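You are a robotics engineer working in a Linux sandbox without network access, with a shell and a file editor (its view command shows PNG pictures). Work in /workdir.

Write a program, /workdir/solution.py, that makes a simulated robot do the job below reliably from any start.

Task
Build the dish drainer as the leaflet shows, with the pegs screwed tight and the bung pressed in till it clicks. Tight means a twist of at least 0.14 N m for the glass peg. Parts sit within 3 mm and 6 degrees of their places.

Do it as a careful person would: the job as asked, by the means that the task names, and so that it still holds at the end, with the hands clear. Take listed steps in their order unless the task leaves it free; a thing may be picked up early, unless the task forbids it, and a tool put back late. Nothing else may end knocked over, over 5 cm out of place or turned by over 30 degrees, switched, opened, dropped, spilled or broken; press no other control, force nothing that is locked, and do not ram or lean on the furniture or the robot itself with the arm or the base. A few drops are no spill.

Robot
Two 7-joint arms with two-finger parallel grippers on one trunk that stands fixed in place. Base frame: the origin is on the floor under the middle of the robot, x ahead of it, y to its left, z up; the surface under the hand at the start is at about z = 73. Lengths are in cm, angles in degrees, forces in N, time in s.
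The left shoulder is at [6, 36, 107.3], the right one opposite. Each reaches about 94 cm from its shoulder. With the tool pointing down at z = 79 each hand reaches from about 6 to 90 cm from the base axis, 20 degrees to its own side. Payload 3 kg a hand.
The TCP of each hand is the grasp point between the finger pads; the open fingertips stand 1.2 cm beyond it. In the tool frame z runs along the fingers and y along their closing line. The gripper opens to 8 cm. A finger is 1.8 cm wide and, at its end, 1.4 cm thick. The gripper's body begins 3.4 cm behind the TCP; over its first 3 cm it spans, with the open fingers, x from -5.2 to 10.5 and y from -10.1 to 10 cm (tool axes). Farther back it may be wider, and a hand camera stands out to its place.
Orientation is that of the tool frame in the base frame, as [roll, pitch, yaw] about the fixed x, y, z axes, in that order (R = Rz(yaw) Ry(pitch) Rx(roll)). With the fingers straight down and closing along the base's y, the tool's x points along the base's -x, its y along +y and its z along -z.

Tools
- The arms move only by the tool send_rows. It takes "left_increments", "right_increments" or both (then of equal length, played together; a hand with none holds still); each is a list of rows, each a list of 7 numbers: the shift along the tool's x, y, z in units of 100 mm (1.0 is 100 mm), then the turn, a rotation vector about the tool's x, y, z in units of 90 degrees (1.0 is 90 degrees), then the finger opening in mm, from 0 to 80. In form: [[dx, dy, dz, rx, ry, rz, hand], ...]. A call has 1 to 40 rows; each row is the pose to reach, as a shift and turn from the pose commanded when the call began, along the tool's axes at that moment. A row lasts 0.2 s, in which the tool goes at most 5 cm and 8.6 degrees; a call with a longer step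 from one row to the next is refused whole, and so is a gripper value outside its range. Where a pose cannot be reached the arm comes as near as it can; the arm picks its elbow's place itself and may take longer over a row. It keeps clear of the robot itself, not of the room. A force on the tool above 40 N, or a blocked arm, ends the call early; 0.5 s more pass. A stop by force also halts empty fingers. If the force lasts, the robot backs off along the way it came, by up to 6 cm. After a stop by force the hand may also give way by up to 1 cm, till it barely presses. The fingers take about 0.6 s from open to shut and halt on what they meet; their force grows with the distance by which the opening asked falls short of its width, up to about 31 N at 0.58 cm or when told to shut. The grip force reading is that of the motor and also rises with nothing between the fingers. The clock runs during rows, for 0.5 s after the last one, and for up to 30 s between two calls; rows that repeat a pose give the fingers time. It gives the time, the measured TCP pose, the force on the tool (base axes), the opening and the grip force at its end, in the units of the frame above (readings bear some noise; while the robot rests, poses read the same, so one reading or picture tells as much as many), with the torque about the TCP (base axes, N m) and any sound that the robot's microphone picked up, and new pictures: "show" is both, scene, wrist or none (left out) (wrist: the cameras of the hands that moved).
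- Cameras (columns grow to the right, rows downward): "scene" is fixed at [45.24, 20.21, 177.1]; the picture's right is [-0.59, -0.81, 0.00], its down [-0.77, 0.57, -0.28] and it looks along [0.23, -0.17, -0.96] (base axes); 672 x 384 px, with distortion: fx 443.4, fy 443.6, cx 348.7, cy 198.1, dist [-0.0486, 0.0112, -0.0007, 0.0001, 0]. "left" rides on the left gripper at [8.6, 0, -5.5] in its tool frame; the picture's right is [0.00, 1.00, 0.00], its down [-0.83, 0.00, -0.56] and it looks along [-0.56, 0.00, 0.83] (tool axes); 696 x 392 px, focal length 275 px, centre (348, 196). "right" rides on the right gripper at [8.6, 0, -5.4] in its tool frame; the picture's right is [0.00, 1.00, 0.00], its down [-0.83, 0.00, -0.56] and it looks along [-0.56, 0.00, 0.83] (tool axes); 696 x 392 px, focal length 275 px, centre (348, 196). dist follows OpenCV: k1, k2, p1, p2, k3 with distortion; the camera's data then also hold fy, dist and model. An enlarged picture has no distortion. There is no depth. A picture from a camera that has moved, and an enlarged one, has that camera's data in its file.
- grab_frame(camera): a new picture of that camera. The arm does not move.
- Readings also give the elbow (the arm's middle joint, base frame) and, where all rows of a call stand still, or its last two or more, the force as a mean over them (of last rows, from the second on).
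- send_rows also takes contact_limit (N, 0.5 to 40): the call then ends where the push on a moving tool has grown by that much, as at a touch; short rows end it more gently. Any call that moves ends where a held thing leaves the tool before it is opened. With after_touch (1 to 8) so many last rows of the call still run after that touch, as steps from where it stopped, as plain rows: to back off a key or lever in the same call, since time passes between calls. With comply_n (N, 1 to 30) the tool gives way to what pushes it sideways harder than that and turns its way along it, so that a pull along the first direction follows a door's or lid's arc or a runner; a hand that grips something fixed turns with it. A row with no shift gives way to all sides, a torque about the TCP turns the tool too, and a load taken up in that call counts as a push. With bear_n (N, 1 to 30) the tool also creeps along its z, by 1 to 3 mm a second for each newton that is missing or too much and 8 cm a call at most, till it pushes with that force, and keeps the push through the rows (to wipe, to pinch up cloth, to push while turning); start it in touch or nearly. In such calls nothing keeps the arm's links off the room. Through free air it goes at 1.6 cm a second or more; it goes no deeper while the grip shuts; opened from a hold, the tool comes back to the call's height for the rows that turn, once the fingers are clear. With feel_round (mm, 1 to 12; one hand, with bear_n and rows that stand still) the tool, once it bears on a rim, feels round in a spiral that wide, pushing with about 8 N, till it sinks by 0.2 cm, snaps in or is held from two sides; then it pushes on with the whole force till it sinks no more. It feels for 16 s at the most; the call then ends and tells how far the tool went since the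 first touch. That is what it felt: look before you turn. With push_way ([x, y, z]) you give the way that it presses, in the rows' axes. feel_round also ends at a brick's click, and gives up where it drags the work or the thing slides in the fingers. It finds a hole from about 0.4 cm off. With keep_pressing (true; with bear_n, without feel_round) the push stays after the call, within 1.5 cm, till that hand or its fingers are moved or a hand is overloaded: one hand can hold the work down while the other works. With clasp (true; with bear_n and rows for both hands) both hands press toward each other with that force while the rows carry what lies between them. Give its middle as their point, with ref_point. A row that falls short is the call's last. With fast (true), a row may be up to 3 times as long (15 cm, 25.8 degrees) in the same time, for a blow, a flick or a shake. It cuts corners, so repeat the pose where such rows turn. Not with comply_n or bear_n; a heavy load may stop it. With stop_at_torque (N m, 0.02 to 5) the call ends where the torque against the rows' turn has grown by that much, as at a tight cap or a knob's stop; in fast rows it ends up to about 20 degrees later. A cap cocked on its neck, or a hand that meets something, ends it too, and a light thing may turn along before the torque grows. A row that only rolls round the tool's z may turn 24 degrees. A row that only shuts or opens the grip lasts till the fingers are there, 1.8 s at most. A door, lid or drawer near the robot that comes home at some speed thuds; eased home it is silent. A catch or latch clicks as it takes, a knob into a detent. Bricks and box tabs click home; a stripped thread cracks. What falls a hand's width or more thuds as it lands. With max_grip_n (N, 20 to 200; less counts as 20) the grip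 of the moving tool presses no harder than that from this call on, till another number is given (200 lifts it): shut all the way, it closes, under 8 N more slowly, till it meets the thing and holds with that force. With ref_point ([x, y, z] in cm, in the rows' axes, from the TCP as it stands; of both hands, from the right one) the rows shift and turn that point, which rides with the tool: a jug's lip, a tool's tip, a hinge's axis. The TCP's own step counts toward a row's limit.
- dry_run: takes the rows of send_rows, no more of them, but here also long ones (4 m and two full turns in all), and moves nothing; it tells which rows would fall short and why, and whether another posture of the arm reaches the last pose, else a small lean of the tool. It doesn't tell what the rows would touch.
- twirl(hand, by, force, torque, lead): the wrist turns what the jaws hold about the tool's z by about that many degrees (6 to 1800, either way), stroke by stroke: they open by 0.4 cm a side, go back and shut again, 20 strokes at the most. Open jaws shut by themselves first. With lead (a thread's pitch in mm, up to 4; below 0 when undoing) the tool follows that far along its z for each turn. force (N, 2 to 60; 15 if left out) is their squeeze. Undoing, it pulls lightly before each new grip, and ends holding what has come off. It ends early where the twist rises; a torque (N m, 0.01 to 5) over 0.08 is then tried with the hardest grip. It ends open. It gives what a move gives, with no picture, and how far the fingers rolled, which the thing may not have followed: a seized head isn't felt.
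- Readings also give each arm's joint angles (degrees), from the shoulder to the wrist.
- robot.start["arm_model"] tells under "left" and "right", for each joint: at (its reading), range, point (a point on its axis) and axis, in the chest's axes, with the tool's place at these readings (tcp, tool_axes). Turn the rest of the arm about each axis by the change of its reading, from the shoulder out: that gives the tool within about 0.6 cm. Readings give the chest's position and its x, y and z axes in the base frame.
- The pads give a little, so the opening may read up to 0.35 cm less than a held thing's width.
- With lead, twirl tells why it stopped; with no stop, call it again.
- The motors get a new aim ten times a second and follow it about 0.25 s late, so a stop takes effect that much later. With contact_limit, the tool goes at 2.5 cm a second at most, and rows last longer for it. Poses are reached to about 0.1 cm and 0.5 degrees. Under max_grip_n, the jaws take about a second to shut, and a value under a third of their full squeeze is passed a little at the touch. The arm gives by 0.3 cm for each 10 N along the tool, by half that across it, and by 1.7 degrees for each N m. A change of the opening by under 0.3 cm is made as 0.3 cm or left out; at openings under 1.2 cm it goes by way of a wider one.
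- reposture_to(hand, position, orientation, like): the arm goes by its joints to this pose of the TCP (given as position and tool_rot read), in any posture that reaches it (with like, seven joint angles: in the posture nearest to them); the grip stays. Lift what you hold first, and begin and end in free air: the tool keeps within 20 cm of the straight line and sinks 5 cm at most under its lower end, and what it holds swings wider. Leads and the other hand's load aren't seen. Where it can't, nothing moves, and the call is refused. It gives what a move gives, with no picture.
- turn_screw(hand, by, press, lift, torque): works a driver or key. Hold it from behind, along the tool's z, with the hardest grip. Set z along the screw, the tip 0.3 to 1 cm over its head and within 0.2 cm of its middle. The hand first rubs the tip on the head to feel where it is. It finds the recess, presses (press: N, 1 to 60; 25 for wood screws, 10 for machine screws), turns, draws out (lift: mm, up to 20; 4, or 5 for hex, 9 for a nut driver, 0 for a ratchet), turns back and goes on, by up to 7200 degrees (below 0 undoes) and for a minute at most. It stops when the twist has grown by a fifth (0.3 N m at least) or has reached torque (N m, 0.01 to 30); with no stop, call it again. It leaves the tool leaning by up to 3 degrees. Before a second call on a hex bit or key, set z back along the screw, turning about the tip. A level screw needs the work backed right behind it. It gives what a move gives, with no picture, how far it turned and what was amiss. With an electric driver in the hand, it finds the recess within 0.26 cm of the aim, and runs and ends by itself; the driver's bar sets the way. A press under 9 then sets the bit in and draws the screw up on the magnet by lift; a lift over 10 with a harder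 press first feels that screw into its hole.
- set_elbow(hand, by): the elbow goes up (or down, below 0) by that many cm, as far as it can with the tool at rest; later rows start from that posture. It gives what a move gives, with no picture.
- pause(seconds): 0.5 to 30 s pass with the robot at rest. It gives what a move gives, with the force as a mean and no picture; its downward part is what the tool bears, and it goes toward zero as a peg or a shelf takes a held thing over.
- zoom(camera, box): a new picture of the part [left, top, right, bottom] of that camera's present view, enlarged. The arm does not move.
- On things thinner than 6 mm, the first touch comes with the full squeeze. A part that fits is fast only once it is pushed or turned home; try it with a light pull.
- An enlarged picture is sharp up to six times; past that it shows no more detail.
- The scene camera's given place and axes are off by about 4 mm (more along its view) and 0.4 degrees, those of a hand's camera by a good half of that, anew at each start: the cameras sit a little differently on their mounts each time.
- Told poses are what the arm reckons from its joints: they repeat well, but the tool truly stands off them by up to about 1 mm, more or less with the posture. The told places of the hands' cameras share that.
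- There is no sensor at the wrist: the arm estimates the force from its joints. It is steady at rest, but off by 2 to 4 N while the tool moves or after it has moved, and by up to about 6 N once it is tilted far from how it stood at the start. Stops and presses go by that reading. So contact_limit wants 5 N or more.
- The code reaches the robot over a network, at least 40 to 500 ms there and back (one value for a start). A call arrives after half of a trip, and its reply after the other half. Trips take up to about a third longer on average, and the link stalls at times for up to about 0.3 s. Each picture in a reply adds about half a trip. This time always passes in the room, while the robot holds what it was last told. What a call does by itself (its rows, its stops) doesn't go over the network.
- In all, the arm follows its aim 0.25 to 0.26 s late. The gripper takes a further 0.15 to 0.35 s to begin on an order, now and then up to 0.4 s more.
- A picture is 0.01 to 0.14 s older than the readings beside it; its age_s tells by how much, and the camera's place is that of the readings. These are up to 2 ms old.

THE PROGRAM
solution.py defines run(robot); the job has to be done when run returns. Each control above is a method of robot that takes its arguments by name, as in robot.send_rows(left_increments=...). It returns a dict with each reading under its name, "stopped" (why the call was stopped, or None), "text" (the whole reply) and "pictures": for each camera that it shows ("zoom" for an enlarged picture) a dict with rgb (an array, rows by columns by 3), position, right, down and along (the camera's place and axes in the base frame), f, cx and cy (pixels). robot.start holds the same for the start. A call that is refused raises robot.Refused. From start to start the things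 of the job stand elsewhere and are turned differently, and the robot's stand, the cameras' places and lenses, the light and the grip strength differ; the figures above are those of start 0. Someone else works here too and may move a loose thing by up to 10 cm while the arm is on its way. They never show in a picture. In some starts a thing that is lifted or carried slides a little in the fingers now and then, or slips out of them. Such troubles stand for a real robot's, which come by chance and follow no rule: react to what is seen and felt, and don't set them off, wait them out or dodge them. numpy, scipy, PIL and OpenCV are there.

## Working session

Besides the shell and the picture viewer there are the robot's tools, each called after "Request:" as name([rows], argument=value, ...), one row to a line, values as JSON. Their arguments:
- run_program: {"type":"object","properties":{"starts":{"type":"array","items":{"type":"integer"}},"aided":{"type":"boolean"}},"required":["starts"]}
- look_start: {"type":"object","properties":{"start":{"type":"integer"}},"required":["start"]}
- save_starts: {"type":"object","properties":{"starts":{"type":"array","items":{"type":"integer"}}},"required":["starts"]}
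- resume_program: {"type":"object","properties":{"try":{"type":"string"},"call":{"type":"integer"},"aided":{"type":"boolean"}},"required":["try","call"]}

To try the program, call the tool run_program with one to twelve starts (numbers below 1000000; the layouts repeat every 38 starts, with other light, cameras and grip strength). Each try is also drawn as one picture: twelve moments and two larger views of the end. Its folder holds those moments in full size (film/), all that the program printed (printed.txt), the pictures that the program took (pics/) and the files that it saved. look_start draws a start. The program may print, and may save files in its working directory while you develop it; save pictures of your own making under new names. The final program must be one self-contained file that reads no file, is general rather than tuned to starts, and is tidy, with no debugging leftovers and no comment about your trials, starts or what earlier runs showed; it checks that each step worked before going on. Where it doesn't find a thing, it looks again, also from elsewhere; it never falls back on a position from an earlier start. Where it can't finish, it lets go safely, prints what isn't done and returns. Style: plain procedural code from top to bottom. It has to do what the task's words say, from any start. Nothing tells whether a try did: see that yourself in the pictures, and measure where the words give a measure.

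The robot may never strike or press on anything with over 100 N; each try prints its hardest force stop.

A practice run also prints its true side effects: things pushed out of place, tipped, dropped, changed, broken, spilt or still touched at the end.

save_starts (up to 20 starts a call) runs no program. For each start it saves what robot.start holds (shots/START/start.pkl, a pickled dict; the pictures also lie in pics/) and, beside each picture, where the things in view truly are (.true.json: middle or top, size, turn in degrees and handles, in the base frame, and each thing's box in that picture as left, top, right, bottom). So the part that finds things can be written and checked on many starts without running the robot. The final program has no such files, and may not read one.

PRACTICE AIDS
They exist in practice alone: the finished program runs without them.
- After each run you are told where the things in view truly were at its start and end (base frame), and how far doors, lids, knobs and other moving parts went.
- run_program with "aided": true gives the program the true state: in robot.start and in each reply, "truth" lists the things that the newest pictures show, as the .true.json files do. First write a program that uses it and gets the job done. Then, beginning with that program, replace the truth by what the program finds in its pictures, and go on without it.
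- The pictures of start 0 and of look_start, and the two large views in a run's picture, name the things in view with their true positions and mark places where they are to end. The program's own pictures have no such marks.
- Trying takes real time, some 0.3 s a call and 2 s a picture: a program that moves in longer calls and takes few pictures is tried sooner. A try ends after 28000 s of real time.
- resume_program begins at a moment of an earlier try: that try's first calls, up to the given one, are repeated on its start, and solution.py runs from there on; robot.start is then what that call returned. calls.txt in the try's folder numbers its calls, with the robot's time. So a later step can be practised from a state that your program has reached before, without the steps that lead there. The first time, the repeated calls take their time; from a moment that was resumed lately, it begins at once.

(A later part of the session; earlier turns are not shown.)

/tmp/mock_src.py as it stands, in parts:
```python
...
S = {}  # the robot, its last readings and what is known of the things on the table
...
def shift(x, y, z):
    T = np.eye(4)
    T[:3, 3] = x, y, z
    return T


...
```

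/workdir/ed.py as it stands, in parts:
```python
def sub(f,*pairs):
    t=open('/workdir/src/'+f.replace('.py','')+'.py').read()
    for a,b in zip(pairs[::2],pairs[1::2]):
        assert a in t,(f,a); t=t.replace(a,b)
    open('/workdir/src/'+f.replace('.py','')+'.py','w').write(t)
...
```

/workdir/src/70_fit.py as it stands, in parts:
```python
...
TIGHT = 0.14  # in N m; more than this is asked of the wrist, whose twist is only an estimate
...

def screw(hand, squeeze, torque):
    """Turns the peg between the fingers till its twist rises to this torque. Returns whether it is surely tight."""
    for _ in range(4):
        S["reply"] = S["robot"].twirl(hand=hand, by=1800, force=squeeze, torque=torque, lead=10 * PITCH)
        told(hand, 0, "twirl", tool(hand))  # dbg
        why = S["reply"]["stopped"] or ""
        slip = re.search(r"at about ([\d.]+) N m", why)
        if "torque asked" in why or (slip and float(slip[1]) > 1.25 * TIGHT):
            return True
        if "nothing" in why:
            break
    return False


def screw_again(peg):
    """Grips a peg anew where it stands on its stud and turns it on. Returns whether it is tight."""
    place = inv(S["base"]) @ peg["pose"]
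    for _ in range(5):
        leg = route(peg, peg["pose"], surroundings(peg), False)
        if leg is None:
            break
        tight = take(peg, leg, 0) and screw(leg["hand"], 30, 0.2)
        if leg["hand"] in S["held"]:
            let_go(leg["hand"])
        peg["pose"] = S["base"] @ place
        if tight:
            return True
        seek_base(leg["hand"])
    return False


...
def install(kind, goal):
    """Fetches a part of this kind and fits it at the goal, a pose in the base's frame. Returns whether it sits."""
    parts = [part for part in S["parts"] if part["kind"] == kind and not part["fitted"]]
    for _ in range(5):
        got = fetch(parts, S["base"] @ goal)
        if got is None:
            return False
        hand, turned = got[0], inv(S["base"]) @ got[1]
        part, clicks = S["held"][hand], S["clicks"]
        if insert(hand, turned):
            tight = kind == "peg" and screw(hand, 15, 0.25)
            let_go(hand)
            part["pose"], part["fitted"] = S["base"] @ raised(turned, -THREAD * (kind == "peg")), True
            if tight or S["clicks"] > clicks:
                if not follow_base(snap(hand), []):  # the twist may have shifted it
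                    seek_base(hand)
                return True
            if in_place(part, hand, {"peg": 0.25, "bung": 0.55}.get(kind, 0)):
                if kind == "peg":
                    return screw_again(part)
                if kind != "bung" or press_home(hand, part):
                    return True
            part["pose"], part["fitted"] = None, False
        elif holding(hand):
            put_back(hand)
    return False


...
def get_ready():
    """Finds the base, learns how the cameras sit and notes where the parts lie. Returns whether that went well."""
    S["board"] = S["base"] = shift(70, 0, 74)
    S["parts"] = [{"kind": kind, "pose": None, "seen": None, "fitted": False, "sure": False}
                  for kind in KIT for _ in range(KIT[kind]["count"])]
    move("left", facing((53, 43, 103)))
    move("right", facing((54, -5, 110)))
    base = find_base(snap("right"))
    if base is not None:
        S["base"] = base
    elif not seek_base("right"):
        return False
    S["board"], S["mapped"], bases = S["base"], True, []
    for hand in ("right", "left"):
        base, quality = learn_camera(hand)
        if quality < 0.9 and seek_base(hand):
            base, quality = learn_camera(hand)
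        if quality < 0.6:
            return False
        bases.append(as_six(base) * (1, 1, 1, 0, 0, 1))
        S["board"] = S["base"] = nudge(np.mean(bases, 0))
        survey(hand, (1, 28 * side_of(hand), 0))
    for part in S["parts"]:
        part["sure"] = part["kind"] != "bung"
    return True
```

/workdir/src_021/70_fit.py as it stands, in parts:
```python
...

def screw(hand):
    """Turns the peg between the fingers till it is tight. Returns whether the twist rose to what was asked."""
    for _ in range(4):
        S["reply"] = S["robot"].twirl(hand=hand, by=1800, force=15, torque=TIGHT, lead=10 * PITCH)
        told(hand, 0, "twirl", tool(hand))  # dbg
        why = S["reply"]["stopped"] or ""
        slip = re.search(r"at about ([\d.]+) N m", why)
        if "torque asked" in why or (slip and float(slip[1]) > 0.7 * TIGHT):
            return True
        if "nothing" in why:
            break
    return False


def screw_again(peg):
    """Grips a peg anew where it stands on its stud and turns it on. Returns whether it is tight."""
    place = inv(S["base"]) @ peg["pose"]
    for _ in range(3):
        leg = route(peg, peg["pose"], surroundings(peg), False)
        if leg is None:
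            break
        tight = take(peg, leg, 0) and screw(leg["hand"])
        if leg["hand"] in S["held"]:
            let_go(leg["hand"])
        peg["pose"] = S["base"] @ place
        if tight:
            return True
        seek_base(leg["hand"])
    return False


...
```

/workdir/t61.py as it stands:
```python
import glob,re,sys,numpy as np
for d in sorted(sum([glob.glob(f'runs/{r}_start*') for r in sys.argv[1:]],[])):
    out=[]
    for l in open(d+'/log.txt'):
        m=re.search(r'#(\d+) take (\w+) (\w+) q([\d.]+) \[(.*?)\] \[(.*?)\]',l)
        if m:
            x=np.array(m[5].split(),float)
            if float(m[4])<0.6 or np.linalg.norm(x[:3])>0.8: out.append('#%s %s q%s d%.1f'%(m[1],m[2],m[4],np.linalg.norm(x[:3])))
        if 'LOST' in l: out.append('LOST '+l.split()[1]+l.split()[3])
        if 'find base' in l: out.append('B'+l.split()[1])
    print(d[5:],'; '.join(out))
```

Request:
run_program(starts=[161,174,177,3,0,24,9,15], aided=true)

```text
start 161: the program ran to its end; ended at 815 s after 268 calls; force stops 0; side effects: none; picture: runs/022_start161/film.png
truly, at the start (base frame, cm): beech rail middle [77.5, -12.7, 75.0], turned 0.0 degrees; beech rail middle [77.5, -18.5, 75.0], turned 0.0 degrees; plate hoop middle [84.5, 42.9, 78.8], turned -90.0 degrees; plate hoop middle [84.5, 39.7, 78.8], turned -90.0 degrees; plate hoop middle [84.5, 36.5, 78.8], turned -90.0 degrees; plate hoop middle [84.5, 33.3, 78.8], turned -90.0 degrees; plate hoop middle [84.5, 30.1, 78.8], turned -90.0 degrees; cutlery holder middle [65.0, 45.5, 78.5], turned 10.0 degrees; cutlery divider middle [69.2, 31.3, 79.2], turned -90.0 degrees; glass peg middle [66.0, -25.0, 78.3], turned 90.0 degrees; glass peg middle [71.8, -25.0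, 78.3], turned 90.0 degrees; glass peg middle [77.6, -25.0, 78.3], turned 90.0 degrees; glass peg middle [83.4, -25.0, 78.3], turned 90.0 degrees; drain bung middle [64.5, -29.1, 75.1], turned -125.0 degrees; drainer base middle [76.5, 8.5, 76.2], turned -90.0 degrees; grey parts board middle [77.5, 8.5, 74.8], turned -90.0 degrees
truly, at the end (base frame, cm): beech rail middle [76.1, 10.5, 76.6], turned 89.0 degrees; beech rail middle [65.1, 10.6, 76.6], turned 89.0 degrees; plate hoop middle [84.5, 42.9, 78.8], turned -90.0 degrees; plate hoop middle [84.5, 39.7, 78.8], turned -90.0 degrees; plate hoop middle [84.5, 36.5, 78.8], turned -90.0 degrees; plate hoop middle [84.5, 33.3, 78.8], turned -90.0 degrees; plate hoop middle [84.5, 30.1, 78.8], turned -90.0 degrees; cutlery holder middle [65.0, 45.5, 78.5], turned 10.0 degrees; cutlery divider middle [69.2, 31.3, 79.2], turned -90.0 degrees; glass peg middle [66.0, -25.0, 78.3], turned 90.0 degrees; glass peg middle [71.8, -25.0, 78.3], turned 90.0 degrees; glass peg middle [75.9, 0.2, 81.9], turned 92.0 degrees; glass peg middle [76.2, 20.8, 81.9], turned 108.0 degrees; drain bung middle [64.5, -29.1, 75.1], turned -125.0 degrees; palm brush middle [73.0, 82.5, 77.4], turned 90.0 degrees
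The dish drainer is built.

start 174: the program ran to its end; ended at 667 s after 214 calls; force stops 0; side effects: none; picture: runs/022_start174/film.png
truly, at the start (base frame, cm): beech rail middle [62.9, -11.9, 75.0], turned -178.0 degrees; beech rail middle [73.1, -18.9, 75.0], turned -167.0 degrees; plate hoop middle [74.5, 42.9, 78.8], turned -90.0 degrees; plate hoop middle [74.5, 39.7, 78.8], turned -90.0 degrees; plate hoop middle [74.5, 36.5, 78.8], turned -90.0 degrees; plate hoop middle [74.5, 33.3, 78.8], turned -90.0 degrees; plate hoop middle [74.5, 30.1, 78.8], turned -90.0 degrees; cutlery holder middle [61.1, 40.8, 78.5], turned 44.0 degrees; cutlery divider middle [59.2, 31.3, 79.2], turned -90.0 degrees; glass peg middle [56.0, -25.0, 78.3], turned 90.0 degrees; glass peg middle [61.8, -25.0, 78.3], turned 90.0 degrees; glass peg middle [67.6, -25.0, 78.3], turned 90.0 degrees; glass peg middle [73.4, -25.0, 78.3], turned 90.0 degrees; drain bung middle [79.2, -31.2, 74.2], turned 5.0 degrees; grey parts board middle [67.5, 8.5, 74.8], turned -90.0 degrees; drainer base middle [66.5, 8.5, 76.2], turned -90.0 degrees
truly, at the end (base frame, cm): beech rail middle [71.9, 12.1, 76.6], turned 90.0 degrees; beech rail middle [60.8, 12.1, 76.6], turned -90.0 degrees; plate hoop middle [74.5, 42.9, 78.8], turned -90.0 degrees; plate hoop middle [74.5, 39.7, 78.8], turned -90.0 degrees; plate hoop middle [74.5, 36.5, 78.8], turned -90.0 degrees; plate hoop middle [74.5, 33.3, 78.8], turned -90.0 degrees; plate hoop middle [74.5, 30.1, 78.8], turned -90.0 degrees; cutlery holder middle [61.1, 40.8, 78.5], turned 44.0 degrees; cutlery divider middle [59.1, 31.3, 79.2], turned -90.0 degrees; glass peg middle [56.0, -25.0, 78.3],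 turned 90.0 degrees; glass peg middle [71.8, 22.4, 81.9], turned 120.0 degrees; glass peg middle [67.6, -25.0, 78.3], turned 90.0 degrees; glass peg middle [71.9, 1.8, 81.9], turned 96.0 degrees; drain bung middle [79.2, -31.2, 74.2], turned 5.0 degrees
The dish drainer is built.

start 177: the program ran to its end; ended at 700 s after 224 calls; force stops 0; side effects: none; picture: runs/022_start177/film.png
truly, at the start (base frame, cm): beech rail middle [67.5, -12.7, 75.0], turned 0.0 degrees; beech rail middle [67.5, -18.5, 75.0], turned 0.0 degrees; plate hoop middle [74.5, 42.9, 78.8], turned -90.0 degrees; plate hoop middle [74.5, 39.7, 78.8], turned -90.0 degrees; plate hoop middle [74.5, 36.5, 78.8], turned -90.0 degrees; plate hoop middle [74.5, 33.3, 78.8], turned -90.0 degrees; plate hoop middle [74.5, 30.1, 78.8], turned -90.0 degrees; cutlery holder middle [61.7, 45.8, 78.5], turned 141.0 degrees; cutlery divider middle [59.2, 31.3, 79.2], turned -90.0 degrees; glass peg middle [56.0, -25.0, 78.3], turned 90.0 degrees; glass peg middle [61.8, -25.0, 78.3], turned 90.0 degrees; glass peg middle [67.6, -25.0, 78.3], turned 90.0 degrees; glass peg middle [73.4, -25.0, 78.3], turned 90.0 degrees; drain bung middle [69.3, -33.4, 74.1], turned 123.0 degrees; grey parts board middle [67.5, 8.5, 74.8], turned -90.0 degrees; drainer base middle [66.5, 8.5, 76.2], turned -90.0 degrees
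truly, at the end (base frame, cm): beech rail middle [72.6, 11.5, 76.6], turned -92.0 degrees; beech rail middle [61.6, 11.8, 76.6], turned 88.0 degrees; plate hoop middle [74.5, 42.9, 78.8], turned -90.0 degrees; plate hoop middle [74.5, 39.7, 78.8], turned -90.0 degrees; plate hoop middle [74.5, 36.5, 78.8], turned -90.0 degrees; plate hoop middle [74.5, 33.3, 78.8], turned -90.0 degrees; plate hoop middle [74.5, 30.1, 78.8], turned -90.0 degrees; cutlery holder middle [61.7, 45.8, 78.5], turned 141.0 degrees; cutlery divider middle [59.1, 31.3, 79.2], turned -90.0 degrees; glass peg middle [72.9, 21.8, 81.9], turned 106.0 degrees; glass peg middle [61.8, -25.0, 78.3], turned 90.0 degrees; glass peg middle [72.3, 1.2, 81.9], turned 92.0 degrees; glass peg middle [73.4, -25.0, 78.3], turned 90.0 degrees; drain bung middle [69.3, -33.4, 74.1], turned 123.0 degrees; bottle pump middle [55.0, 82.0, 79.6], turned 0.0 degrees; palm brush middle [63.0, 82.5, 77.4], turned 90.0 degrees
The dish drainer is built.

start 3: the program ran to its end; ended at 707 s after 230 calls; force stops 0; side effects: none; picture: runs/022_start3/film.png
truly, at the start (base frame, cm): beech rail middle [67.5, -12.7, 75.0], turned 0.0 degrees; beech rail middle [67.5, -18.5, 75.0], turned 0.0 degrees; plate hoop middle [74.5, 42.9, 78.8], turned -90.0 degrees; plate hoop middle [74.5, 39.7, 78.8], turned -90.0 degrees; plate hoop middle [74.5, 36.5, 78.8], turned -90.0 degrees; plate hoop middle [74.5, 33.3, 78.8], turned -90.0 degrees; plate hoop middle [74.5, 30.1, 78.8], turned -90.0 degrees; cutlery holder middle [61.9, 41.6, 78.5], turned 1.0 degrees; cutlery divider middle [59.2, 31.3, 79.2], turned -90.0 degrees; glass peg middle [56.0, -25.0, 78.3], turned 90.0 degrees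; glass peg middle [61.8, -25.0, 78.3], turned 90.0 degrees; glass peg middle [67.6, -25.0, 78.3], turned 90.0 degrees; glass peg middle [73.4, -25.0, 78.3], turned 90.0 degrees; drain bung middle [77.4, -23.6, 75.1], turned 1.0 degrees; grey parts board middle [67.5, 8.5, 74.8], turned -90.0 degrees; drainer base middle [66.5, 8.5, 76.2], turned -90.0 degrees
truly, at the end (base frame, cm): beech rail middle [72.1, 11.7, 76.6], turned -91.0 degrees; beech rail middle [61.2, 11.9, 76.6], turned 89.0 degrees; plate hoop middle [74.5, 42.9, 78.8], turned -90.0 degrees; plate hoop middle [74.5, 39.7, 78.8], turned -90.0 degrees; plate hoop middle [74.5, 36.5, 78.8], turned -90.0 degrees; plate hoop middle [74.5, 33.3, 78.8], turned -90.0 degrees; plate hoop middle [74.5, 30.1, 78.8], turned -90.0 degrees; cutlery holder middle [61.9, 41.6, 78.5], turned 1.0 degrees; cutlery divider middle [59.1, 31.3, 79.2], turned -90.0 degrees; glass peg middle [56.0, -25.0, 78.3], turned 90.0 degrees; glass peg middle [72.3, 22.0, 81.9], turned 108.0 degrees; glass peg middle [67.6, -25.0, 78.3], turned 90.0 degrees; glass peg middle [72.0, 1.4, 81.9], turned 97.0 degrees; drain bung middle [77.4, -23.5, 75.1], turned 1.0 degrees
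The dish drainer is built.

start 0: the program ran to its end; ended at 629 s after 203 calls; force stops 0; side effects: none; picture: runs/022_start0/film.png
truly, at the start (base frame, cm): beech rail middle [72.5, -22.7, 75.0], turned 0.0 degrees; beech rail middle [80.1, -30.2, 75.0], turned 5.0 degrees; plate hoop middle [79.5, 32.9, 78.8], turned -90.0 degrees; plate hoop middle [79.5, 29.7, 78.8], turned -90.0 degrees; plate hoop middle [79.5, 26.5, 78.8], turned -90.0 degrees; plate hoop middle [79.5, 23.3, 78.8], turned -90.0 degrees; plate hoop middle [79.5, 20.1, 78.8], turned -90.0 degrees; cutlery holder middle [61.3, 32.1, 78.5], turned -29.0 degrees; cutlery divider middle [64.2, 21.3, 79.2], turned -90.0 degrees; glass peg middle [61.0, -35.0, 78.3], turned 90.0 degrees; glass peg middle [66.8, -35.0, 78.3], turned 90.0 degrees; glass peg middle [72.6, -35.0, 78.3], turned 90.0 degrees; glass peg middle [78.4, -35.0, 78.3], turned 90.0 degrees; drain bung middle [75.4, -38.7, 75.1], turned 101.0 degrees; drainer base middle [71.5, -1.5, 76.2], turned -90.0 degrees; grey parts board middle [72.5, -1.5, 74.8], turned -90.0 degrees
truly, at the end (base frame, cm): beech rail middle [76.8, 2.4, 76.6], turned 90.0 degrees; beech rail middle [65.8, 2.4, 76.6], turned 90.0 degrees; plate hoop middle [79.5, 32.9, 78.8], turned -90.0 degrees; plate hoop middle [79.5, 29.7, 78.8], turned -90.0 degrees; plate hoop middle [79.5, 26.5, 78.8], turned -90.0 degrees; plate hoop middle [79.5, 23.3, 78.8], turned -90.0 degrees; plate hoop middle [79.5, 20.1, 78.8], turned -90.0 degrees; cutlery holder middle [61.3, 32.1, 78.5], turned -29.0 degrees; cutlery divider middle [64.2, 21.3, 79.2], turned -90.0 degrees; glass peg middle [76.8, 12.8, 81.9], turned 137.0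 degrees; glass peg middle [76.9, -7.8, 81.9], turned 83.0 degrees; glass peg middle [72.6, -35.0, 78.3], turned 90.0 degrees; glass peg middle [78.4, -35.0, 78.3], turned 90.0 degrees; drain bung middle [75.4, -38.7, 75.1], turned 101.0 degrees; palm brush middle [68.0, 72.5, 77.4], turned 90.0 degrees
The dish drainer is built.

start 24: the program ran to its end; ended at 662 s after 207 calls; force stops 0; side effects: none; picture: runs/022_start24/film.png
truly, at the start (base frame, cm): beech rail middle [67.5, -27.7, 75.0], turned 0.0 degrees; beech rail middle [67.5, -33.5, 75.0], turned 0.0 degrees; plate hoop middle [74.5, 27.9, 78.8], turned -90.0 degrees; plate hoop middle [74.5, 24.7, 78.8], turned -90.0 degrees; plate hoop middle [74.5, 21.5, 78.8], turned -90.0 degrees; plate hoop middle [74.5, 18.3, 78.8], turned -90.0 degrees; plate hoop middle [74.5, 15.1, 78.8], turned -90.0 degrees; cutlery holder middle [57.1, 25.2, 78.5], turned -173.0 degrees; cutlery divider middle [59.2, 16.3, 79.2], turned -90.0 degrees; glass peg middle [56.0, -40.0, 78.3], turned 90.0 degrees; glass peg middle [61.8, -40.0, 78.3], turned 90.0 degrees; glass peg middle [67.6, -40.0, 78.3], turned 90.0 degrees; glass peg middle [73.4, -40.0, 78.3], turned 90.0 degrees; drain bung middle [77.7, -43.5, 75.1], turned 9.0 degrees; bottle pump middle [55.1, 67.0, 79.6], turned 0.0 degrees; palm brush middle [63.0, 67.5, 77.4], turned 90.0 degrees
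truly, at the end (base frame, cm): beech rail middle [71.5, -2.7, 76.6], turned 89.0 degrees; beech rail middle [60.4, -2.6, 76.6], turned 90.0 degrees; plate hoop middle [74.5, 27.9, 78.8], turned -90.0 degrees; plate hoop middle [74.5, 24.7, 78.8], turned -90.0 degrees; plate hoop middle [74.5, 21.5, 78.8], turned -90.0 degrees; plate hoop middle [74.5, 18.3, 78.8], turned -90.0 degrees; plate hoop middle [74.5, 15.1, 78.8], turned -90.0 degrees; cutlery holder middle [57.1, 25.2, 78.5], turned -173.0 degrees; cutlery divider middle [59.2, 16.3, 79.2], turned -90.0 degrees; glass peg middle [56.0, -40.0, 78.3], turned 90.0 degrees; glass peg middle [61.8, -40.0, 78.3], turned 90.0 degrees; glass peg middle [71.4, -13.0, 81.9], turned 92.0 degrees; glass peg middle [71.6, 7.6, 81.9], turned 108.0 degrees; drain bung middle [77.7, -43.5, 75.1], turned 9.0 degrees; bottle pump middle [55.1, 67.0, 79.6], turned 0.0 degrees; palm brush middle [63.0, 67.5, 77.4], turned 90.0 degrees
The dish drainer is built.

start 9: the program ran to its end; ended at 691 s after 252 calls; force stops 0; side effects: none; picture: runs/022_start9/film.png
truly, at the start (base frame, cm): beech rail middle [77.5, -12.7, 75.0], turned 0.0 degrees; beech rail middle [77.5, -18.5, 75.0], turned 0.0 degrees; plate hoop middle [84.5, 42.9, 78.8], turned -90.0 degrees; plate hoop middle [84.5, 39.7, 78.8], turned -90.0 degrees; plate hoop middle [84.5, 36.5, 78.8], turned -90.0 degrees; plate hoop middle [84.5, 33.3, 78.8], turned -90.0 degrees; plate hoop middle [84.5, 30.1, 78.8], turned -90.0 degrees; cutlery holder middle [65.0, 45.5, 78.5], turned 10.0 degrees; cutlery divider middle [69.2, 31.3, 79.2], turned -90.0 degrees; glass peg middle [66.0, -25.0, 78.3], turned 90.0 degrees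; glass peg middle [71.8, -25.0, 78.3], turned 90.0 degrees; glass peg middle [77.6, -25.0, 78.3], turned 90.0 degrees; glass peg middle [83.4, -25.0, 78.3], turned 90.0 degrees; drain bung middle [64.5, -29.1, 75.1], turned -125.0 degrees; drainer base middle [76.5, 8.5, 76.2], turned -90.0 degrees; grey parts board middle [77.5, 8.5, 74.8], turned -90.0 degrees
truly, at the end (base frame, cm): beech rail middle [77.5, 11.6, 76.6], turned 89.0 degrees; beech rail middle [66.5, 11.8, 76.6], turned 89.0 degrees; plate hoop middle [84.5, 42.9, 78.8], turned -90.0 degrees; plate hoop middle [84.5, 39.7, 78.8], turned -90.0 degrees; plate hoop middle [84.5, 36.5, 78.8], turned -90.0 degrees; plate hoop middle [84.5, 33.3, 78.8], turned -90.0 degrees; plate hoop middle [84.5, 30.1, 78.8], turned -90.0 degrees; cutlery holder middle [65.0, 45.5, 78.5], turned 10.0 degrees; cutlery divider middle [69.1, 31.3, 79.2], turned -90.0 degrees; glass peg middle [77.7, 21.9, 81.9], turned 124.0 degrees; glass peg middle [71.8, -25.0, 78.3], turned 90.0 degrees; glass peg middle [77.3, 1.3, 81.9], turned 91.0 degrees; glass peg middle [83.4, -25.0, 78.3], turned 90.0 degrees; drain bung middle [64.5, -29.1, 75.1], turned -125.0 degrees; bottle pump middle [65.0, 82.0, 79.6], turned 0.0 degrees; palm brush middle [73.0, 82.5, 77.4], turned 90.0 degrees
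The dish drainer is built.

start 15: the program ran to its end; ended at 772 s after 247 calls; force stops 0; side effects: none; picture: runs/022_start15/film.png
truly, at the start (base frame, cm): beech rail middle [77.5, -27.7, 75.0], turned 0.0 degrees; beech rail middle [77.5, -33.5, 75.0], turned 0.0 degrees; plate hoop middle [84.5, 27.9, 78.8], turned -90.0 degrees; plate hoop middle [84.5, 24.7, 78.8], turned -90.0 degrees; plate hoop middle [84.5, 21.5, 78.8], turned -90.0 degrees; plate hoop middle [84.5, 18.3, 78.8], turned -90.0 degrees; plate hoop middle [84.5, 15.1, 78.8], turned -90.0 degrees; cutlery holder middle [61.1, 30.0, 78.3], turned -159.0 degrees; cutlery divider middle [69.2, 16.3, 79.2], turned -90.0 degrees; glass peg middle [66.0, -40.0, 78.3], turned 90.0 degrees; glass peg middle [71.8, -40.0, 78.3], turned 90.0 degrees; glass peg middle [77.6, -40.0, 78.3], turned 90.0 degrees; glass peg middle [83.4, -40.0, 78.3], turned 90.0 degrees; drain bung middle [78.0, -47.0, 74.2], turned 1.0 degrees; bottle pump middle [65.1, 67.0, 79.6], turned 0.0 degrees; palm brush middle [73.0, 67.5, 77.4], turned 90.0 degrees
truly, at the end (base frame, cm): beech rail middle [79.4, -2.5, 76.6], turned 88.0 degrees; beech rail middle [68.4, -2.2, 76.6], turned 88.0 degrees; plate hoop middle [84.5, 27.9, 78.8], turned -90.0 degrees; plate hoop middle [84.5, 24.7, 78.8], turned -90.0 degrees; plate hoop middle [84.5, 21.5, 78.8], turned -90.0 degrees; plate hoop middle [84.5, 18.3, 78.8], turned -90.0 degrees; plate hoop middle [84.5, 15.1, 78.8], turned -90.0 degrees; cutlery holder middle [60.9, 29.9, 78.3], turned -160.0 degrees; cutlery divider middle [69.2, 16.3, 79.2], turned -90.0 degrees; glass peg middle [79.7, 7.8, 81.9], turned 127.0 degrees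; glass peg middle [71.8, -40.0, 78.3], turned 90.0 degrees; glass peg middle [79.1, -12.8, 81.9], turned 86.0 degrees; glass peg middle [83.4, -40.0, 78.3], turned 90.0 degrees; drain bung middle [78.0, -47.0, 74.2], turned 1.0 degrees; bottle pump middle [65.1, 67.0, 79.6], turned 0.0 degrees; palm brush middle [73.0, 67.5, 77.4], turned 90.0 degrees
The dish drainer is built.
```

```bash
cd /workdir; for d in runs/022_*; do echo $d; grep -E "twirl|AGAIN|STEP peg" $d/log.txt | sed -E 's/^([0-9.]+ #[0-9]+).* T (\[[^]]*\]).*twirl/\1/; s/the twist at the wrist rose to the torque asked for/ROSE/; s/fingers rolled://; s/stopped: //; s/ +/ /g' | cut -c1-130; done
```

```text
runs/022_start0
234.6 #88 1000.0 | strokes: 7
280.0 #89 442.0 | strokes: 5 | ROSE
282.6 #92 STEP peg True
300.4 #99 2.0 | strokes: 2 | ROSE
303.2 #102 AGAIN (30, 0.2) True [ 0.02 0.05 -0. -0. -0. 0.04] 21 s
321.1 #109 2.0 | strokes: 2 | ROSE
323.8 #112 AGAIN (30, 0.2) True [ 0.01 0.02 0.01 0. -0. 0. ] 21 s
341.5 #119 2.0 | strokes: 2 | ROSE
344.2 #122 AGAIN (30, 0.2) True [-0.02 -0. -0. -0. -0. 0.03] 20 s
392.4 #129 105.0 | strokes: 6 | ROSE
395.1 #132 AGAIN (15, 0.2) True [-0.01 0.14 0. 0. 0. 0.03] 51 s
493.6 #158 1110.0 | strokes: 7
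538.9 #159 390.0 | strokes: 5 | ROSE
541.8 #162 STEP peg True
560.2 #169 1.0 | strokes: 2 | ROSE
563.1 #172 AGAIN (30, 0.2) True [-0.05 -0.08 -0.02 0. 0. 0.05] 21 s
581.3 #179 2.0 | strokes: 2 | ROSE
584.0 #182 AGAIN (30, 0.2) True [ 0.03 -0.05 -0.03 0. -0. 0.02] 21 s
602.0 #189 1.0 | strokes: 2 | ROSE
604.6 #192 AGAIN (30, 0.2) True [-0.01 -0.03 -0.02 0. -0. -0.05] 21 s
623.3 #199 17.0 | strokes: 2 | ROSE
626.0 #202 AGAIN (15, 0.2) True [-0.03 -0.01 -0.02 0. -0. 0.05] 21 s
runs/022_start15
338.8 #133 1010.0 | strokes: 7
395.7 #134 544.0 | strokes: 6 | ROSE
398.8 #137 STEP peg True
418.4 #144 2.0 | strokes: 2 | ROSE
421.8 #147 AGAIN (30, 0.2) True [-0.08 0. -0.02 -0. 0. -0.09] 23 s
441.2 #154 2.0 | strokes: 2 | ROSE
444.2 #157 AGAIN (30, 0.2) True [ 0.01 -0. -0. 0. -0. -0.02] 22 s
463.3 #164 2.0 | strokes: 2 | ROSE
466.6 #167 AGAIN (30, 0.2) True [ 0. 0.03 0. 0. -0. 0.01] 22 s
485.7 #174 2.0 | strokes: 2 | ROSE
488.6 #177 AGAIN (15, 0.2) True [-0.05 -0.05 -0.01 -0. -0. -0.08] 22 s
588.8 #201 1100.0 | strokes: 7
623.5 #202 320.0 | strokes: 4 | ROSE
626.5 #205 STEP peg True
648.0 #213 1.0 | strokes: 2 | ROSE
651.0 #216 AGAIN (30, 0.2) True [ 0.24 0.15 0.01 -0. -0. 0.02] 24 s
670.7 #223 2.0 | strokes: 2 | ROSE
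673.7 #226 AGAIN (30, 0.2) True [-0.01 -0.03 0.01 -0. -0. -0.06] 23 s
692.9 #233 2.0 | strokes: 2 | ROSE
695.8 #236 AGAIN (30, 0.2) True [ 0.01 0.04 0. 0. -0. -0. ] 22 s
766.0 #243 444.0 | strokes: 8 | ROSE
769.0 #246 AGAIN (15, 0.2) True [-0.19 0.28 -0. 0. 0. -0.33] 73 s
runs/022_start161
324.2 #137 1100.0 | strokes: 7
379.0 #138 405.0 | strokes: 6 | ROSE
382.3 #141 STEP peg True
401.6 #148 1.0 | strokes: 2 | ROSE
404.5 #151 AGAIN (30, 0.2) True [ 0.03 -0.06 -0. -0. -0. -0.02] 22 s
423.3 #158 1.0 | strokes: 2 | ROSE
426.2 #161 AGAIN (30, 0.2) True [ 0.03 0.06 -0.01 0. -0. 0.13] 22 s
444.9 #168 0.0 | strokes: 2 | ROSE
447.9 #171 AGAIN (30, 0.2) True [-0.02 0.02 -0. -0. -0. 0. ] 22 s
469.8 #178 48.0 | strokes: 2 | ROSE
473.0 #181 AGAIN (15, 0.2) True [ 0.03 0.03 -0. 0. -0. -0. ] 25 s
581.2 #210 1110.0 | strokes: 7
637.8 #211 426.0 | strokes: 6 | ROSE
641.1 #214 STEP peg True
662.4 #222 2.0 | strokes: 2 | ROSE
665.5 #225 AGAIN (30, 0.2) True [-0.03 -0.06 -0. 0. 0. -0.07] 24 s
684.1 #232 0.0 | strokes: 2 | ROSE
687.0 #235 AGAIN (30, 0.2) True [ 0.01 -0.01 0. -0. -0. -0.02] 22 s
705.7 #242 0.0 | strokes: 2 | ROSE
709.0 #245 AGAIN (30, 0.2) True [-0.01 0.02 -0. 0. 0. -0.01] 22 s
781.9 #252 692.0 | strokes: 6 | the grip shut on nothing
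808.6 #264 2.0 | strokes: 2 | ROSE
811.7 #267 AGAIN (15, 0.2) True [-1.3 -1.32 -0.01 0. -0. -0.1 ] 103 s
runs/022_start174
263.3 #95 1010.0 | strokes: 7
318.4 #96 501.0 | strokes: 6 | ROSE
321.4 #99 STEP peg True
341.5 #106 1.0 | strokes: 2 | ROSE
344.6 #109 AGAIN (30, 0.2) True [ 0.08 0.12 0.01 0. -0. 0.02] 23 s
364.1 #116 2.0 | strokes: 2 | ROSE
367.3 #119 AGAIN (30, 0.2) True [-0.04 -0.07 -0.01 -0. 0. -0.18] 23 s
387.7 #126 2.0 | strokes: 2 | ROSE
390.8 #129 AGAIN (30, 0.2) True [ 0.01 -0.03 0.01 0. -0. -0.02] 24 s
415.1 #136 48.0 | strokes: 2 | ROSE
418.3 #139 AGAIN (15, 0.2) True [-0.08 -0.11 -0.01 0. 0. -0.03] 28 s
526.5 #167 1110.0 | strokes: 7
562.5 #168 321.0 | strokes: 4 | ROSE
565.5 #171 STEP peg True
589.5 #180 2.0 | strokes: 2 | ROSE
592.5 #183 AGAIN (30, 0.2) True [-0.21 0.11 -0.03 0. 0. 0.11] 27 s
611.9 #190 2.0 | strokes: 2 | ROSE
615.0 #193 AGAIN (30, 0.2) True [-0.03 -0.02 -0.02 0. 0. 0.01] 22 s
634.7 #200 2.0 | strokes: 2 | ROSE
637.8 #203 AGAIN (30, 0.2) True [ 0.07 0.01 -0.02 0. -0. -0.07] 23 s
661.4 #210 42.0 | strokes: 2 | ROSE
664.7 #213 AGAIN (15, 0.2) True [-0.01 -0.02 -0. 0. 0. 0.04] 27 s
runs/022_start177
259.6 #106 1010.0 | strokes: 7
305.0 #107 441.0 | strokes: 5 | ROSE
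307.7 #110 STEP peg True
325.6 #117 2.0 | strokes: 2 | ROSE
328.3 #120 AGAIN (30, 0.2) True [ 0.03 0. -0. -0. -0. 0.05] 21 s
346.0 #127 2.0 | strokes: 2 | ROSE
348.7 #130 AGAIN (30, 0.2) True [ 0.02 -0.02 0.02 0. -0. 0. ] 20 s
366.5 #137 1.0 | strokes: 2 | ROSE
369.2 #140 AGAIN (30, 0.2) True [ 0.17 -0.31 -0. -0. -0. -0.2 ] 20 s
441.4 #147 474.0 | strokes: 8 | ROSE
444.3 #150 AGAIN (15, 0.2) True [ 0.07 -0.05 0.01 0. 0. -0.2 ] 75 s
545.7 #179 1110.0 | strokes: 7
590.9 #180 365.0 | strokes: 5 | ROSE
593.6 #183 STEP peg True
611.4 #190 1.0 | strokes: 2 | ROSE
614.1 #193 AGAIN (30, 0.2) True [-0.05 0.01 -0.01 0. 0. 0. ] 20 s
631.8 #200 1.0 | strokes: 2 | ROSE
634.6 #203 AGAIN (30, 0.2) True [-0. 0.01 -0.01 0. -0. 0.04] 20 s
652.5 #210 1.0 | strokes: 2 | ROSE
655.4 #213 AGAIN (30, 0.2) True [-0.03 0. -0. 0. 0. -0.02] 21 s
694.9 #220 221.0 | strokes: 5 | ROSE
697.6 #223 AGAIN (15, 0.2) True [ 0.11 -0.22 -0.01 -0. -0. -0.88] 42 s
runs/022_start24
268.9 #104 1020.0 | strokes: 7
315.0 #105 440.0 | strokes: 5 | it turns too hard, or the strokes slip, at about 0.21 N m
317.9 #108 STEP peg True
336.4 #115 2.0 | strokes: 2 | ROSE
339.1 #118 AGAIN (30, 0.2) True [-0.04 0.09 0.04 0. -0. -0.01] 21 s
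357.1 #125 1.0 | strokes: 2 | ROSE
359.9 #128 AGAIN (30, 0.2) True [-0.05 0.05 0.02 0. -0. 0.03] 21 s
378.3 #135 1.0 | strokes: 2 | ROSE
381.3 #138 AGAIN (30, 0.2) True [-0.07 0.01 0.01 0. -0. -0.06] 21 s
421.8 #145 151.0 | strokes: 5 | ROSE
424.5 #148 AGAIN (15, 0.2) True [-0.14 -0.02 0.01 0. -0. -0.24] 43 s
502.9 #160 1000.0 | strokes: 7
549.3 #161 467.0 | strokes: 5 | it turns too hard, or the strokes slip, at about 0.24 N m
552.2 #164 STEP peg True
575.8 #173 0.0 | strokes: 2 | ROSE
578.8 #176 AGAIN (30, 0.2) True [-0.18 0.16 -0.07 0. 0. -0.09] 27 s
598.2 #183 1.0 | strokes: 2 | ROSE
601.2 #186 AGAIN (30, 0.2) True [ 0.03 0.04 -0.05 0. 0. -0.01] 22 s
619.6 #193 2.0 | strokes: 2 | ROSE
622.6 #196 AGAIN (30, 0.2) True [ 0.01 0.06 -0.02 0. -0. -0.05] 21 s
656.9 #203 225.0 | strokes: 4 | ROSE
659.6 #206 AGAIN (15, 0.2) True [-0.09 0.09 0.01 0. 0. 0.34] 37 s
runs/022_start3
275.9 #111 1010.0 | strokes: 7
321.9 #112 441.0 | strokes: 5 | ROSE
324.9 #115 STEP peg True
344.0 #122 2.0 | strokes: 2 | ROSE
347.1 #125 AGAIN (30, 0.2) True [ 0.01 0.04 -0. -0. 0. 0.04] 22 s
366.3 #132 2.0 | strokes: 2 | ROSE
369.3 #135 AGAIN (30, 0.2) True [ 0.05 0.02 0.01 0. -0. 0.03] 22 s
388.8 #142 2.0 | strokes: 2 | ROSE
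391.7 #145 AGAIN (30, 0.2) True [ 0.04 -0.01 0.02 0. -0. 0.06] 22 s
440.0 #152 114.0 | strokes: 6 | ROSE
443.1 #155 AGAIN (15, 0.2) True [-0.13 0.09 0.02 0. 0. -0.07] 51 s
545.6 #183 1110.0 | strokes: 7
581.1 #184 321.0 | strokes: 4 | ROSE
584.2 #187 STEP peg True
607.3 #196 1.0 | strokes: 2 | ROSE
610.4 #199 AGAIN (30, 0.2) True [-0.07 0.1 -0.02 0. 0. 0.06] 26 s
628.9 #206 0.0 | strokes: 2 | ROSE
631.7 #209 AGAIN (30, 0.2) True [ 0.04 -0.06 -0. 0. 0. 0. ] 21 s
654.4 #216 47.0 | strokes: 2 | ROSE
657.5 #219 AGAIN (30, 0.2) True [ 0.05 -0.06 0. -0. 0. -0.13] 26 s
701.3 #226 267.0 | strokes: 5 | ROSE
704.5 #229 AGAIN (15, 0.2) True [-0.02 -0.19 0.02 0. 0. -0.29] 47 s
runs/022_start9
308.2 #135 1090.0 | strokes: 7
353.9 #136 364.0 | strokes: 5 | ROSE
356.9 #139 STEP peg True
375.2 #146 1.0 | strokes: 2 | ROSE
378.0 #149 AGAIN (30, 0.2) True [-0.02 0.04 -0. 0. -0. -0.12] 21 s
396.2 #156 0.0 | strokes: 2 | ROSE
398.9 #159 AGAIN (30, 0.2) True [ 0. -0.06 0. -0. -0. -0.08] 21 s
416.4 #166 1.0 | strokes: 2 | ROSE
419.1 #169 AGAIN (30, 0.2) True [-0.06 0.02 0. -0. -0. -0.21] 20 s
451.6 #176 229.0 | strokes: 4 | ROSE
454.4 #179 AGAIN (15, 0.2) True [-0.09 0.1 0. -0. -0. -0.38] 35 s
556.7 #207 1110.0 | strokes: 7
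601.2 #208 364.0 | strokes: 5 | ROSE
604.2 #211 STEP peg True
622.0 #218 2.0 | strokes: 2 | ROSE
624.6 #221 AGAIN (30, 0.2) True [-0.06 0. 0. -0. 0. -0.02] 20 s
642.1 #228 2.0 | strokes: 2 | ROSE
644.8 #231 AGAIN (30, 0.2) True [ 0. -0.01 -0.01 0. -0. -0.08] 20 s
662.3 #238 2.0 | strokes: 2 | ROSE
664.9 #241 AGAIN (30, 0.2) True [-0. -0.02 -0.01 0. -0. -0.01] 20 s
686.2 #248 42.0 | strokes: 2 | ROSE
688.8 #251 AGAIN (15, 0.2) True [-0.01 0.01 0. -0. -0. 0.07] 24 s
```

```bash
cd /workdir && python3 - <<'E'
from ed import *
sub('70_fit','''def screw(hand, squeeze, torque):
    """Turns the peg between the fingers till its twist rises to this torque. Returns whether it is surely tight."""
''','''def screw(hand):
    """Turns the peg between the fingers till its twist rises. Returns whether it is surely tight."""
''','force=squeeze, torque=torque, lead','force=30, torque=1.5 * TIGHT, lead',
'screw(leg["hand"], 30, 0.2)','screw(leg["hand"])','screw(hand, 15, 0.25)','screw(hand)',
'''    S["board"] = S["base"] = shift(70, 0, 74)
''','''    S["board"] = S["base"] = shift(70, 0, 74)  # the middle of the area that is searched
''') if 'shift(70, 0, 74)' in open('src/70_fit.py').read() else None
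E
grep -n "shift(70, 0, 74)" src/*.py; grep -n "def screw" -A12 src/70_fit.py | head -40; grep -l Traceback runs/01[6-9]_*/log.txt runs/02*/log.txt; python3 t61.py 019 | cut -c1-200; python3 t61.py 021 | cut -c1-200
```

```text
src/70_fit.py:315:    S["board"] = S["base"] = shift(70, 0, 74)  # the middle of the area that is searched
176:def screw(hand):
177-    """Turns the peg between the fingers till its twist rises. Returns whether it is surely tight."""
178-    for _ in range(4):
179-        S["reply"] = S["robot"].twirl(hand=hand, by=1800, force=30, torque=1.5 * TIGHT, lead=10 * PITCH)
180-        told(hand, 0, "twirl", tool(hand))  # dbg
181-        why = S["reply"]["stopped"] or ""
182-        slip = re.search(r"at about ([\d.]+) N m", why)
183-        if "torque asked" in why or (slip and float(slip[1]) > 1.25 * TIGHT):
184-            return True
185-        if "nothing" in why:
186-            break
187-    return False
188-
--
190:def screw_again(peg):
191-    """Grips a peg anew where it stands on its stud and turns it on. Returns whether it is tight."""
192-    place = inv(S["base"]) @ peg["pose"]
193-    for _ in range(5):
194-        leg = route(peg, peg["pose"], surroundings(peg), False)
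195-        if leg is None:
196-            break
197-        tight = take(peg, leg, 0) and screw(leg["hand"])
198-        if leg["hand"] in S["held"]:
199-            let_go(leg["hand"])
200-        peg["pose"] = S["base"] @ place
201-        if tight:
202-            return True
019_start20 B#3; LOST #63peg
019_start21 B#3; B#47; B#102; B#344; B#354; #369 holder q0.04 d0.5
019_start22 B#3; B#321; #340 holder q0.07 d0.4
019_start23 B#3
019_start24 B#3; LOST #80rail; LOST #219hoop
019_start25 B#3; LOST #50rail; B#177; B#340
019_start26 B#3; LOST #77rail; LOST #260hoop; LOST #279hoop
019_start27 B#3
019_start28 B#3; LOST #88rail
019_start29 B#3; B#45
019_start30 B#3; #271 bung q0.50 d0.2; B#321
019_start31 B#3
021_start152 B#3; LOST #97peg
021_start154 B#3; B#47; B#325; B#336
021_start155 B#3; LOST #258hoop
021_start156 B#3; LOST #49rail; B#350; B#362; LOST #385holder
021_start157 B#3
021_start160 B#3; B#329
021_start161 B#3; B#53; B#111; B#175; B#192
021_start164 B#3; B#52; B#111
021_start166 B#3; B#46; B#355
021_start167 B#3; B#45; B#298
021_start174 B#3; B#151; B#168; B#382
021_start177 B#3; B#354; LOST #381holder
```

```bash
cd /workdir && for r in "019_start21" "019_start22"; do echo == $r; grep -E "find holder|take holder|leg holder" runs/$r/log.txt | cut -c1-200; done; for d in runs/01[3679]_* runs/02[0-2]_*; do grep -E " take " $d/log.txt | awk -v d=$d '{q=$6; sub("q","",q); if (q+0<0.35) print d, $0}' | cut -c1-150; done | head -50
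```

```text
== 019_start21
22.2 #20 find holder 0.90
76.0 #40 find holder 2.11 [69.72 48.49 78.26] [-0.01  0.17  0.99] yaw 136.7
1087.1 #365 leg holder left 6.5 True [ 69.69  49.12  82.14  -4.48   4.57   0.   -44.1 ] [  75.01   -3.5    83.08    0.06   -7.5     0.   -179.58]
1092.3 #369 take holder left q0.04 [-0.37  0.29 -0.08 -1.41  1.22 10.83] [69.85 47.26 73.85]
1099.2 #375 find holder 2.05 [77.15 54.93 77.48] [-0.  0.  1.] yaw -42.2
1115.2 #382 find holder 1.36 [77.17 54.94 77.48] [0. 0. 1.] yaw 137.4
1115.2 #382 leg holder left 5.9 True [ 77.14  54.97  81.4   -5.08  -5.52   0.   -42.61] [75.01 -3.5  83.08  0.06 -7.5   0.    0.42]
1124.8 #384 take holder left q0.90 [-0.04  0.06 -0.    0.07  0.21  0.31] [77.16 54.87 73.  ]
== 019_start22
24.3 #21 find holder 0.90
74.2 #38 find holder 2.08 [61.07 40.86 78.45] [-0. -0.  1.] yaw 134.1
1086.9 #335 leg holder left 5.5 True [ 61.07  40.86  82.37   0.    -0.     0.   -45.86] [68.78 -4.14 83.08  0.   -0.    0.   -0.91]
1095.7 #340 take holder left q0.07 [-0.11  0.36 -0.   -0.04 -0.1  -1.94] [60.89 40.53 73.97]
1103.1 #346 find holder 2.06 [58.07 41.13 78.45] [-0. -0.  1.] yaw -45.3
1117.0 #353 find holder 1.52 [58.07 41.08 78.45] [-0.  0.  1.] yaw 134.9
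1117.0 #353 leg holder left 5.9 True [ 58.07  41.08  82.37  -0.    -0.     0.   -45.15] [68.78 -4.14 83.08  0.   -0.    0.   -0.91]
1126.8 #355 take holder left q0.92 [ 0.03 -0.   -0.02 -0.09  0.1   0.08] [58.05 41.1  73.95]
runs/013_start15 1166.0 #368 take bung right q0.00 [0. 0. 0. 0. 0. 0.] [56.35  0.85 74.2 ]
runs/016_start14 991.2 #304 take holder right q0.22 [-0.31  0.16 -0.   -0.07 -0.01 -0.95] [56.77 -1.63 73.02]
runs/017_start15 929.2 #450 take holder left q0.06 [ 0.56 -0.03 -0.04  0.09  0.08  1.58] [60.01 18.79 73.82]
runs/017_start3 982.5 #507 take holder left q0.25 [-0.    0.2   0.11  0.41  0.01  0.03] [36.24 12.64 77.37]
runs/019_start21 1092.3 #369 take holder left q0.04 [-0.37  0.29 -0.08 -1.41  1.22 10.83] [69.85 47.26 73.85]
runs/019_start22 1095.7 #340 take holder left q0.07 [-0.11  0.36 -0.   -0.04 -0.1  -1.94] [60.89 40.53 73.97]
runs/020_start119 775.1 #340 take hoop left q0.12 [ 0.1   0.01 -0.02 -0.78 -0.73 -1.78] [70.49 18.35 74.22]
runs/020_start120 639.1 #353 take hoop right q0.18 [-0.15 -0.61 -0.   -0.23 -0.    4.28] [41.61  4.16 73.96]
runs/020_start120 907.6 #477 take holder right q0.10 [-0.18  0.43 -0.   -0.04 -0.07 -1.1 ] [41.02  3.37 72.94]
runs/020_start121 726.8 #350 take hoop right q0.10 [-0.3   0.01  0.    1.19  0.01 -5.  ] [41.81  3.57 74.  ]
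runs/020_start121 766.7 #369 take hoop left q0.00 [ 0.  0.  0.  0. -0.  0.] [74.42 28.49 74.54]
runs/020_start121 1292.1 #653 take hoop left q0.21 [-0.01 -0.05  0.34  1.02 -3.97 -1.44] [ 48.31 -13.69  75.01]
runs/020_start121 1369.7 #692 take hoop right q0.28 [ 0.28 -0.49  1.   -2.19  1.82  0.53] [39.73 -1.39 74.15]
runs/020_start121 1508.8 #762 take holder left q0.10 [ 0.11  0.02 -0.   -0.   -0.01 -5.32] [41.53  3.47 72.98]
runs/020_start121 1619.5 #813 take hoop right q0.17 [ 0.06  0.04 -0.44 -1.29 -2.49 -0.76] [39.55 -1.13 74.2 ]
runs/020_start121 1723.7 #852 take holder left q0.22 [ 0.22 -0.05  0.02 -0.05 -0.34 -1.24] [41.44 -8.63 73.  ]
runs/020_start121 1779.8 #880 take hoop left q0.02 [ 0.01 -0.62  0.    0.17  0.    0.6 ] [41.48 -7.8  74.  ]
runs/022_start15 124.2 #49 take rail right q0.29 [-1.31 -0.65 -0.    0.   -0.06 -0.7 ] [ 78.81 -26.96  73.97]
```

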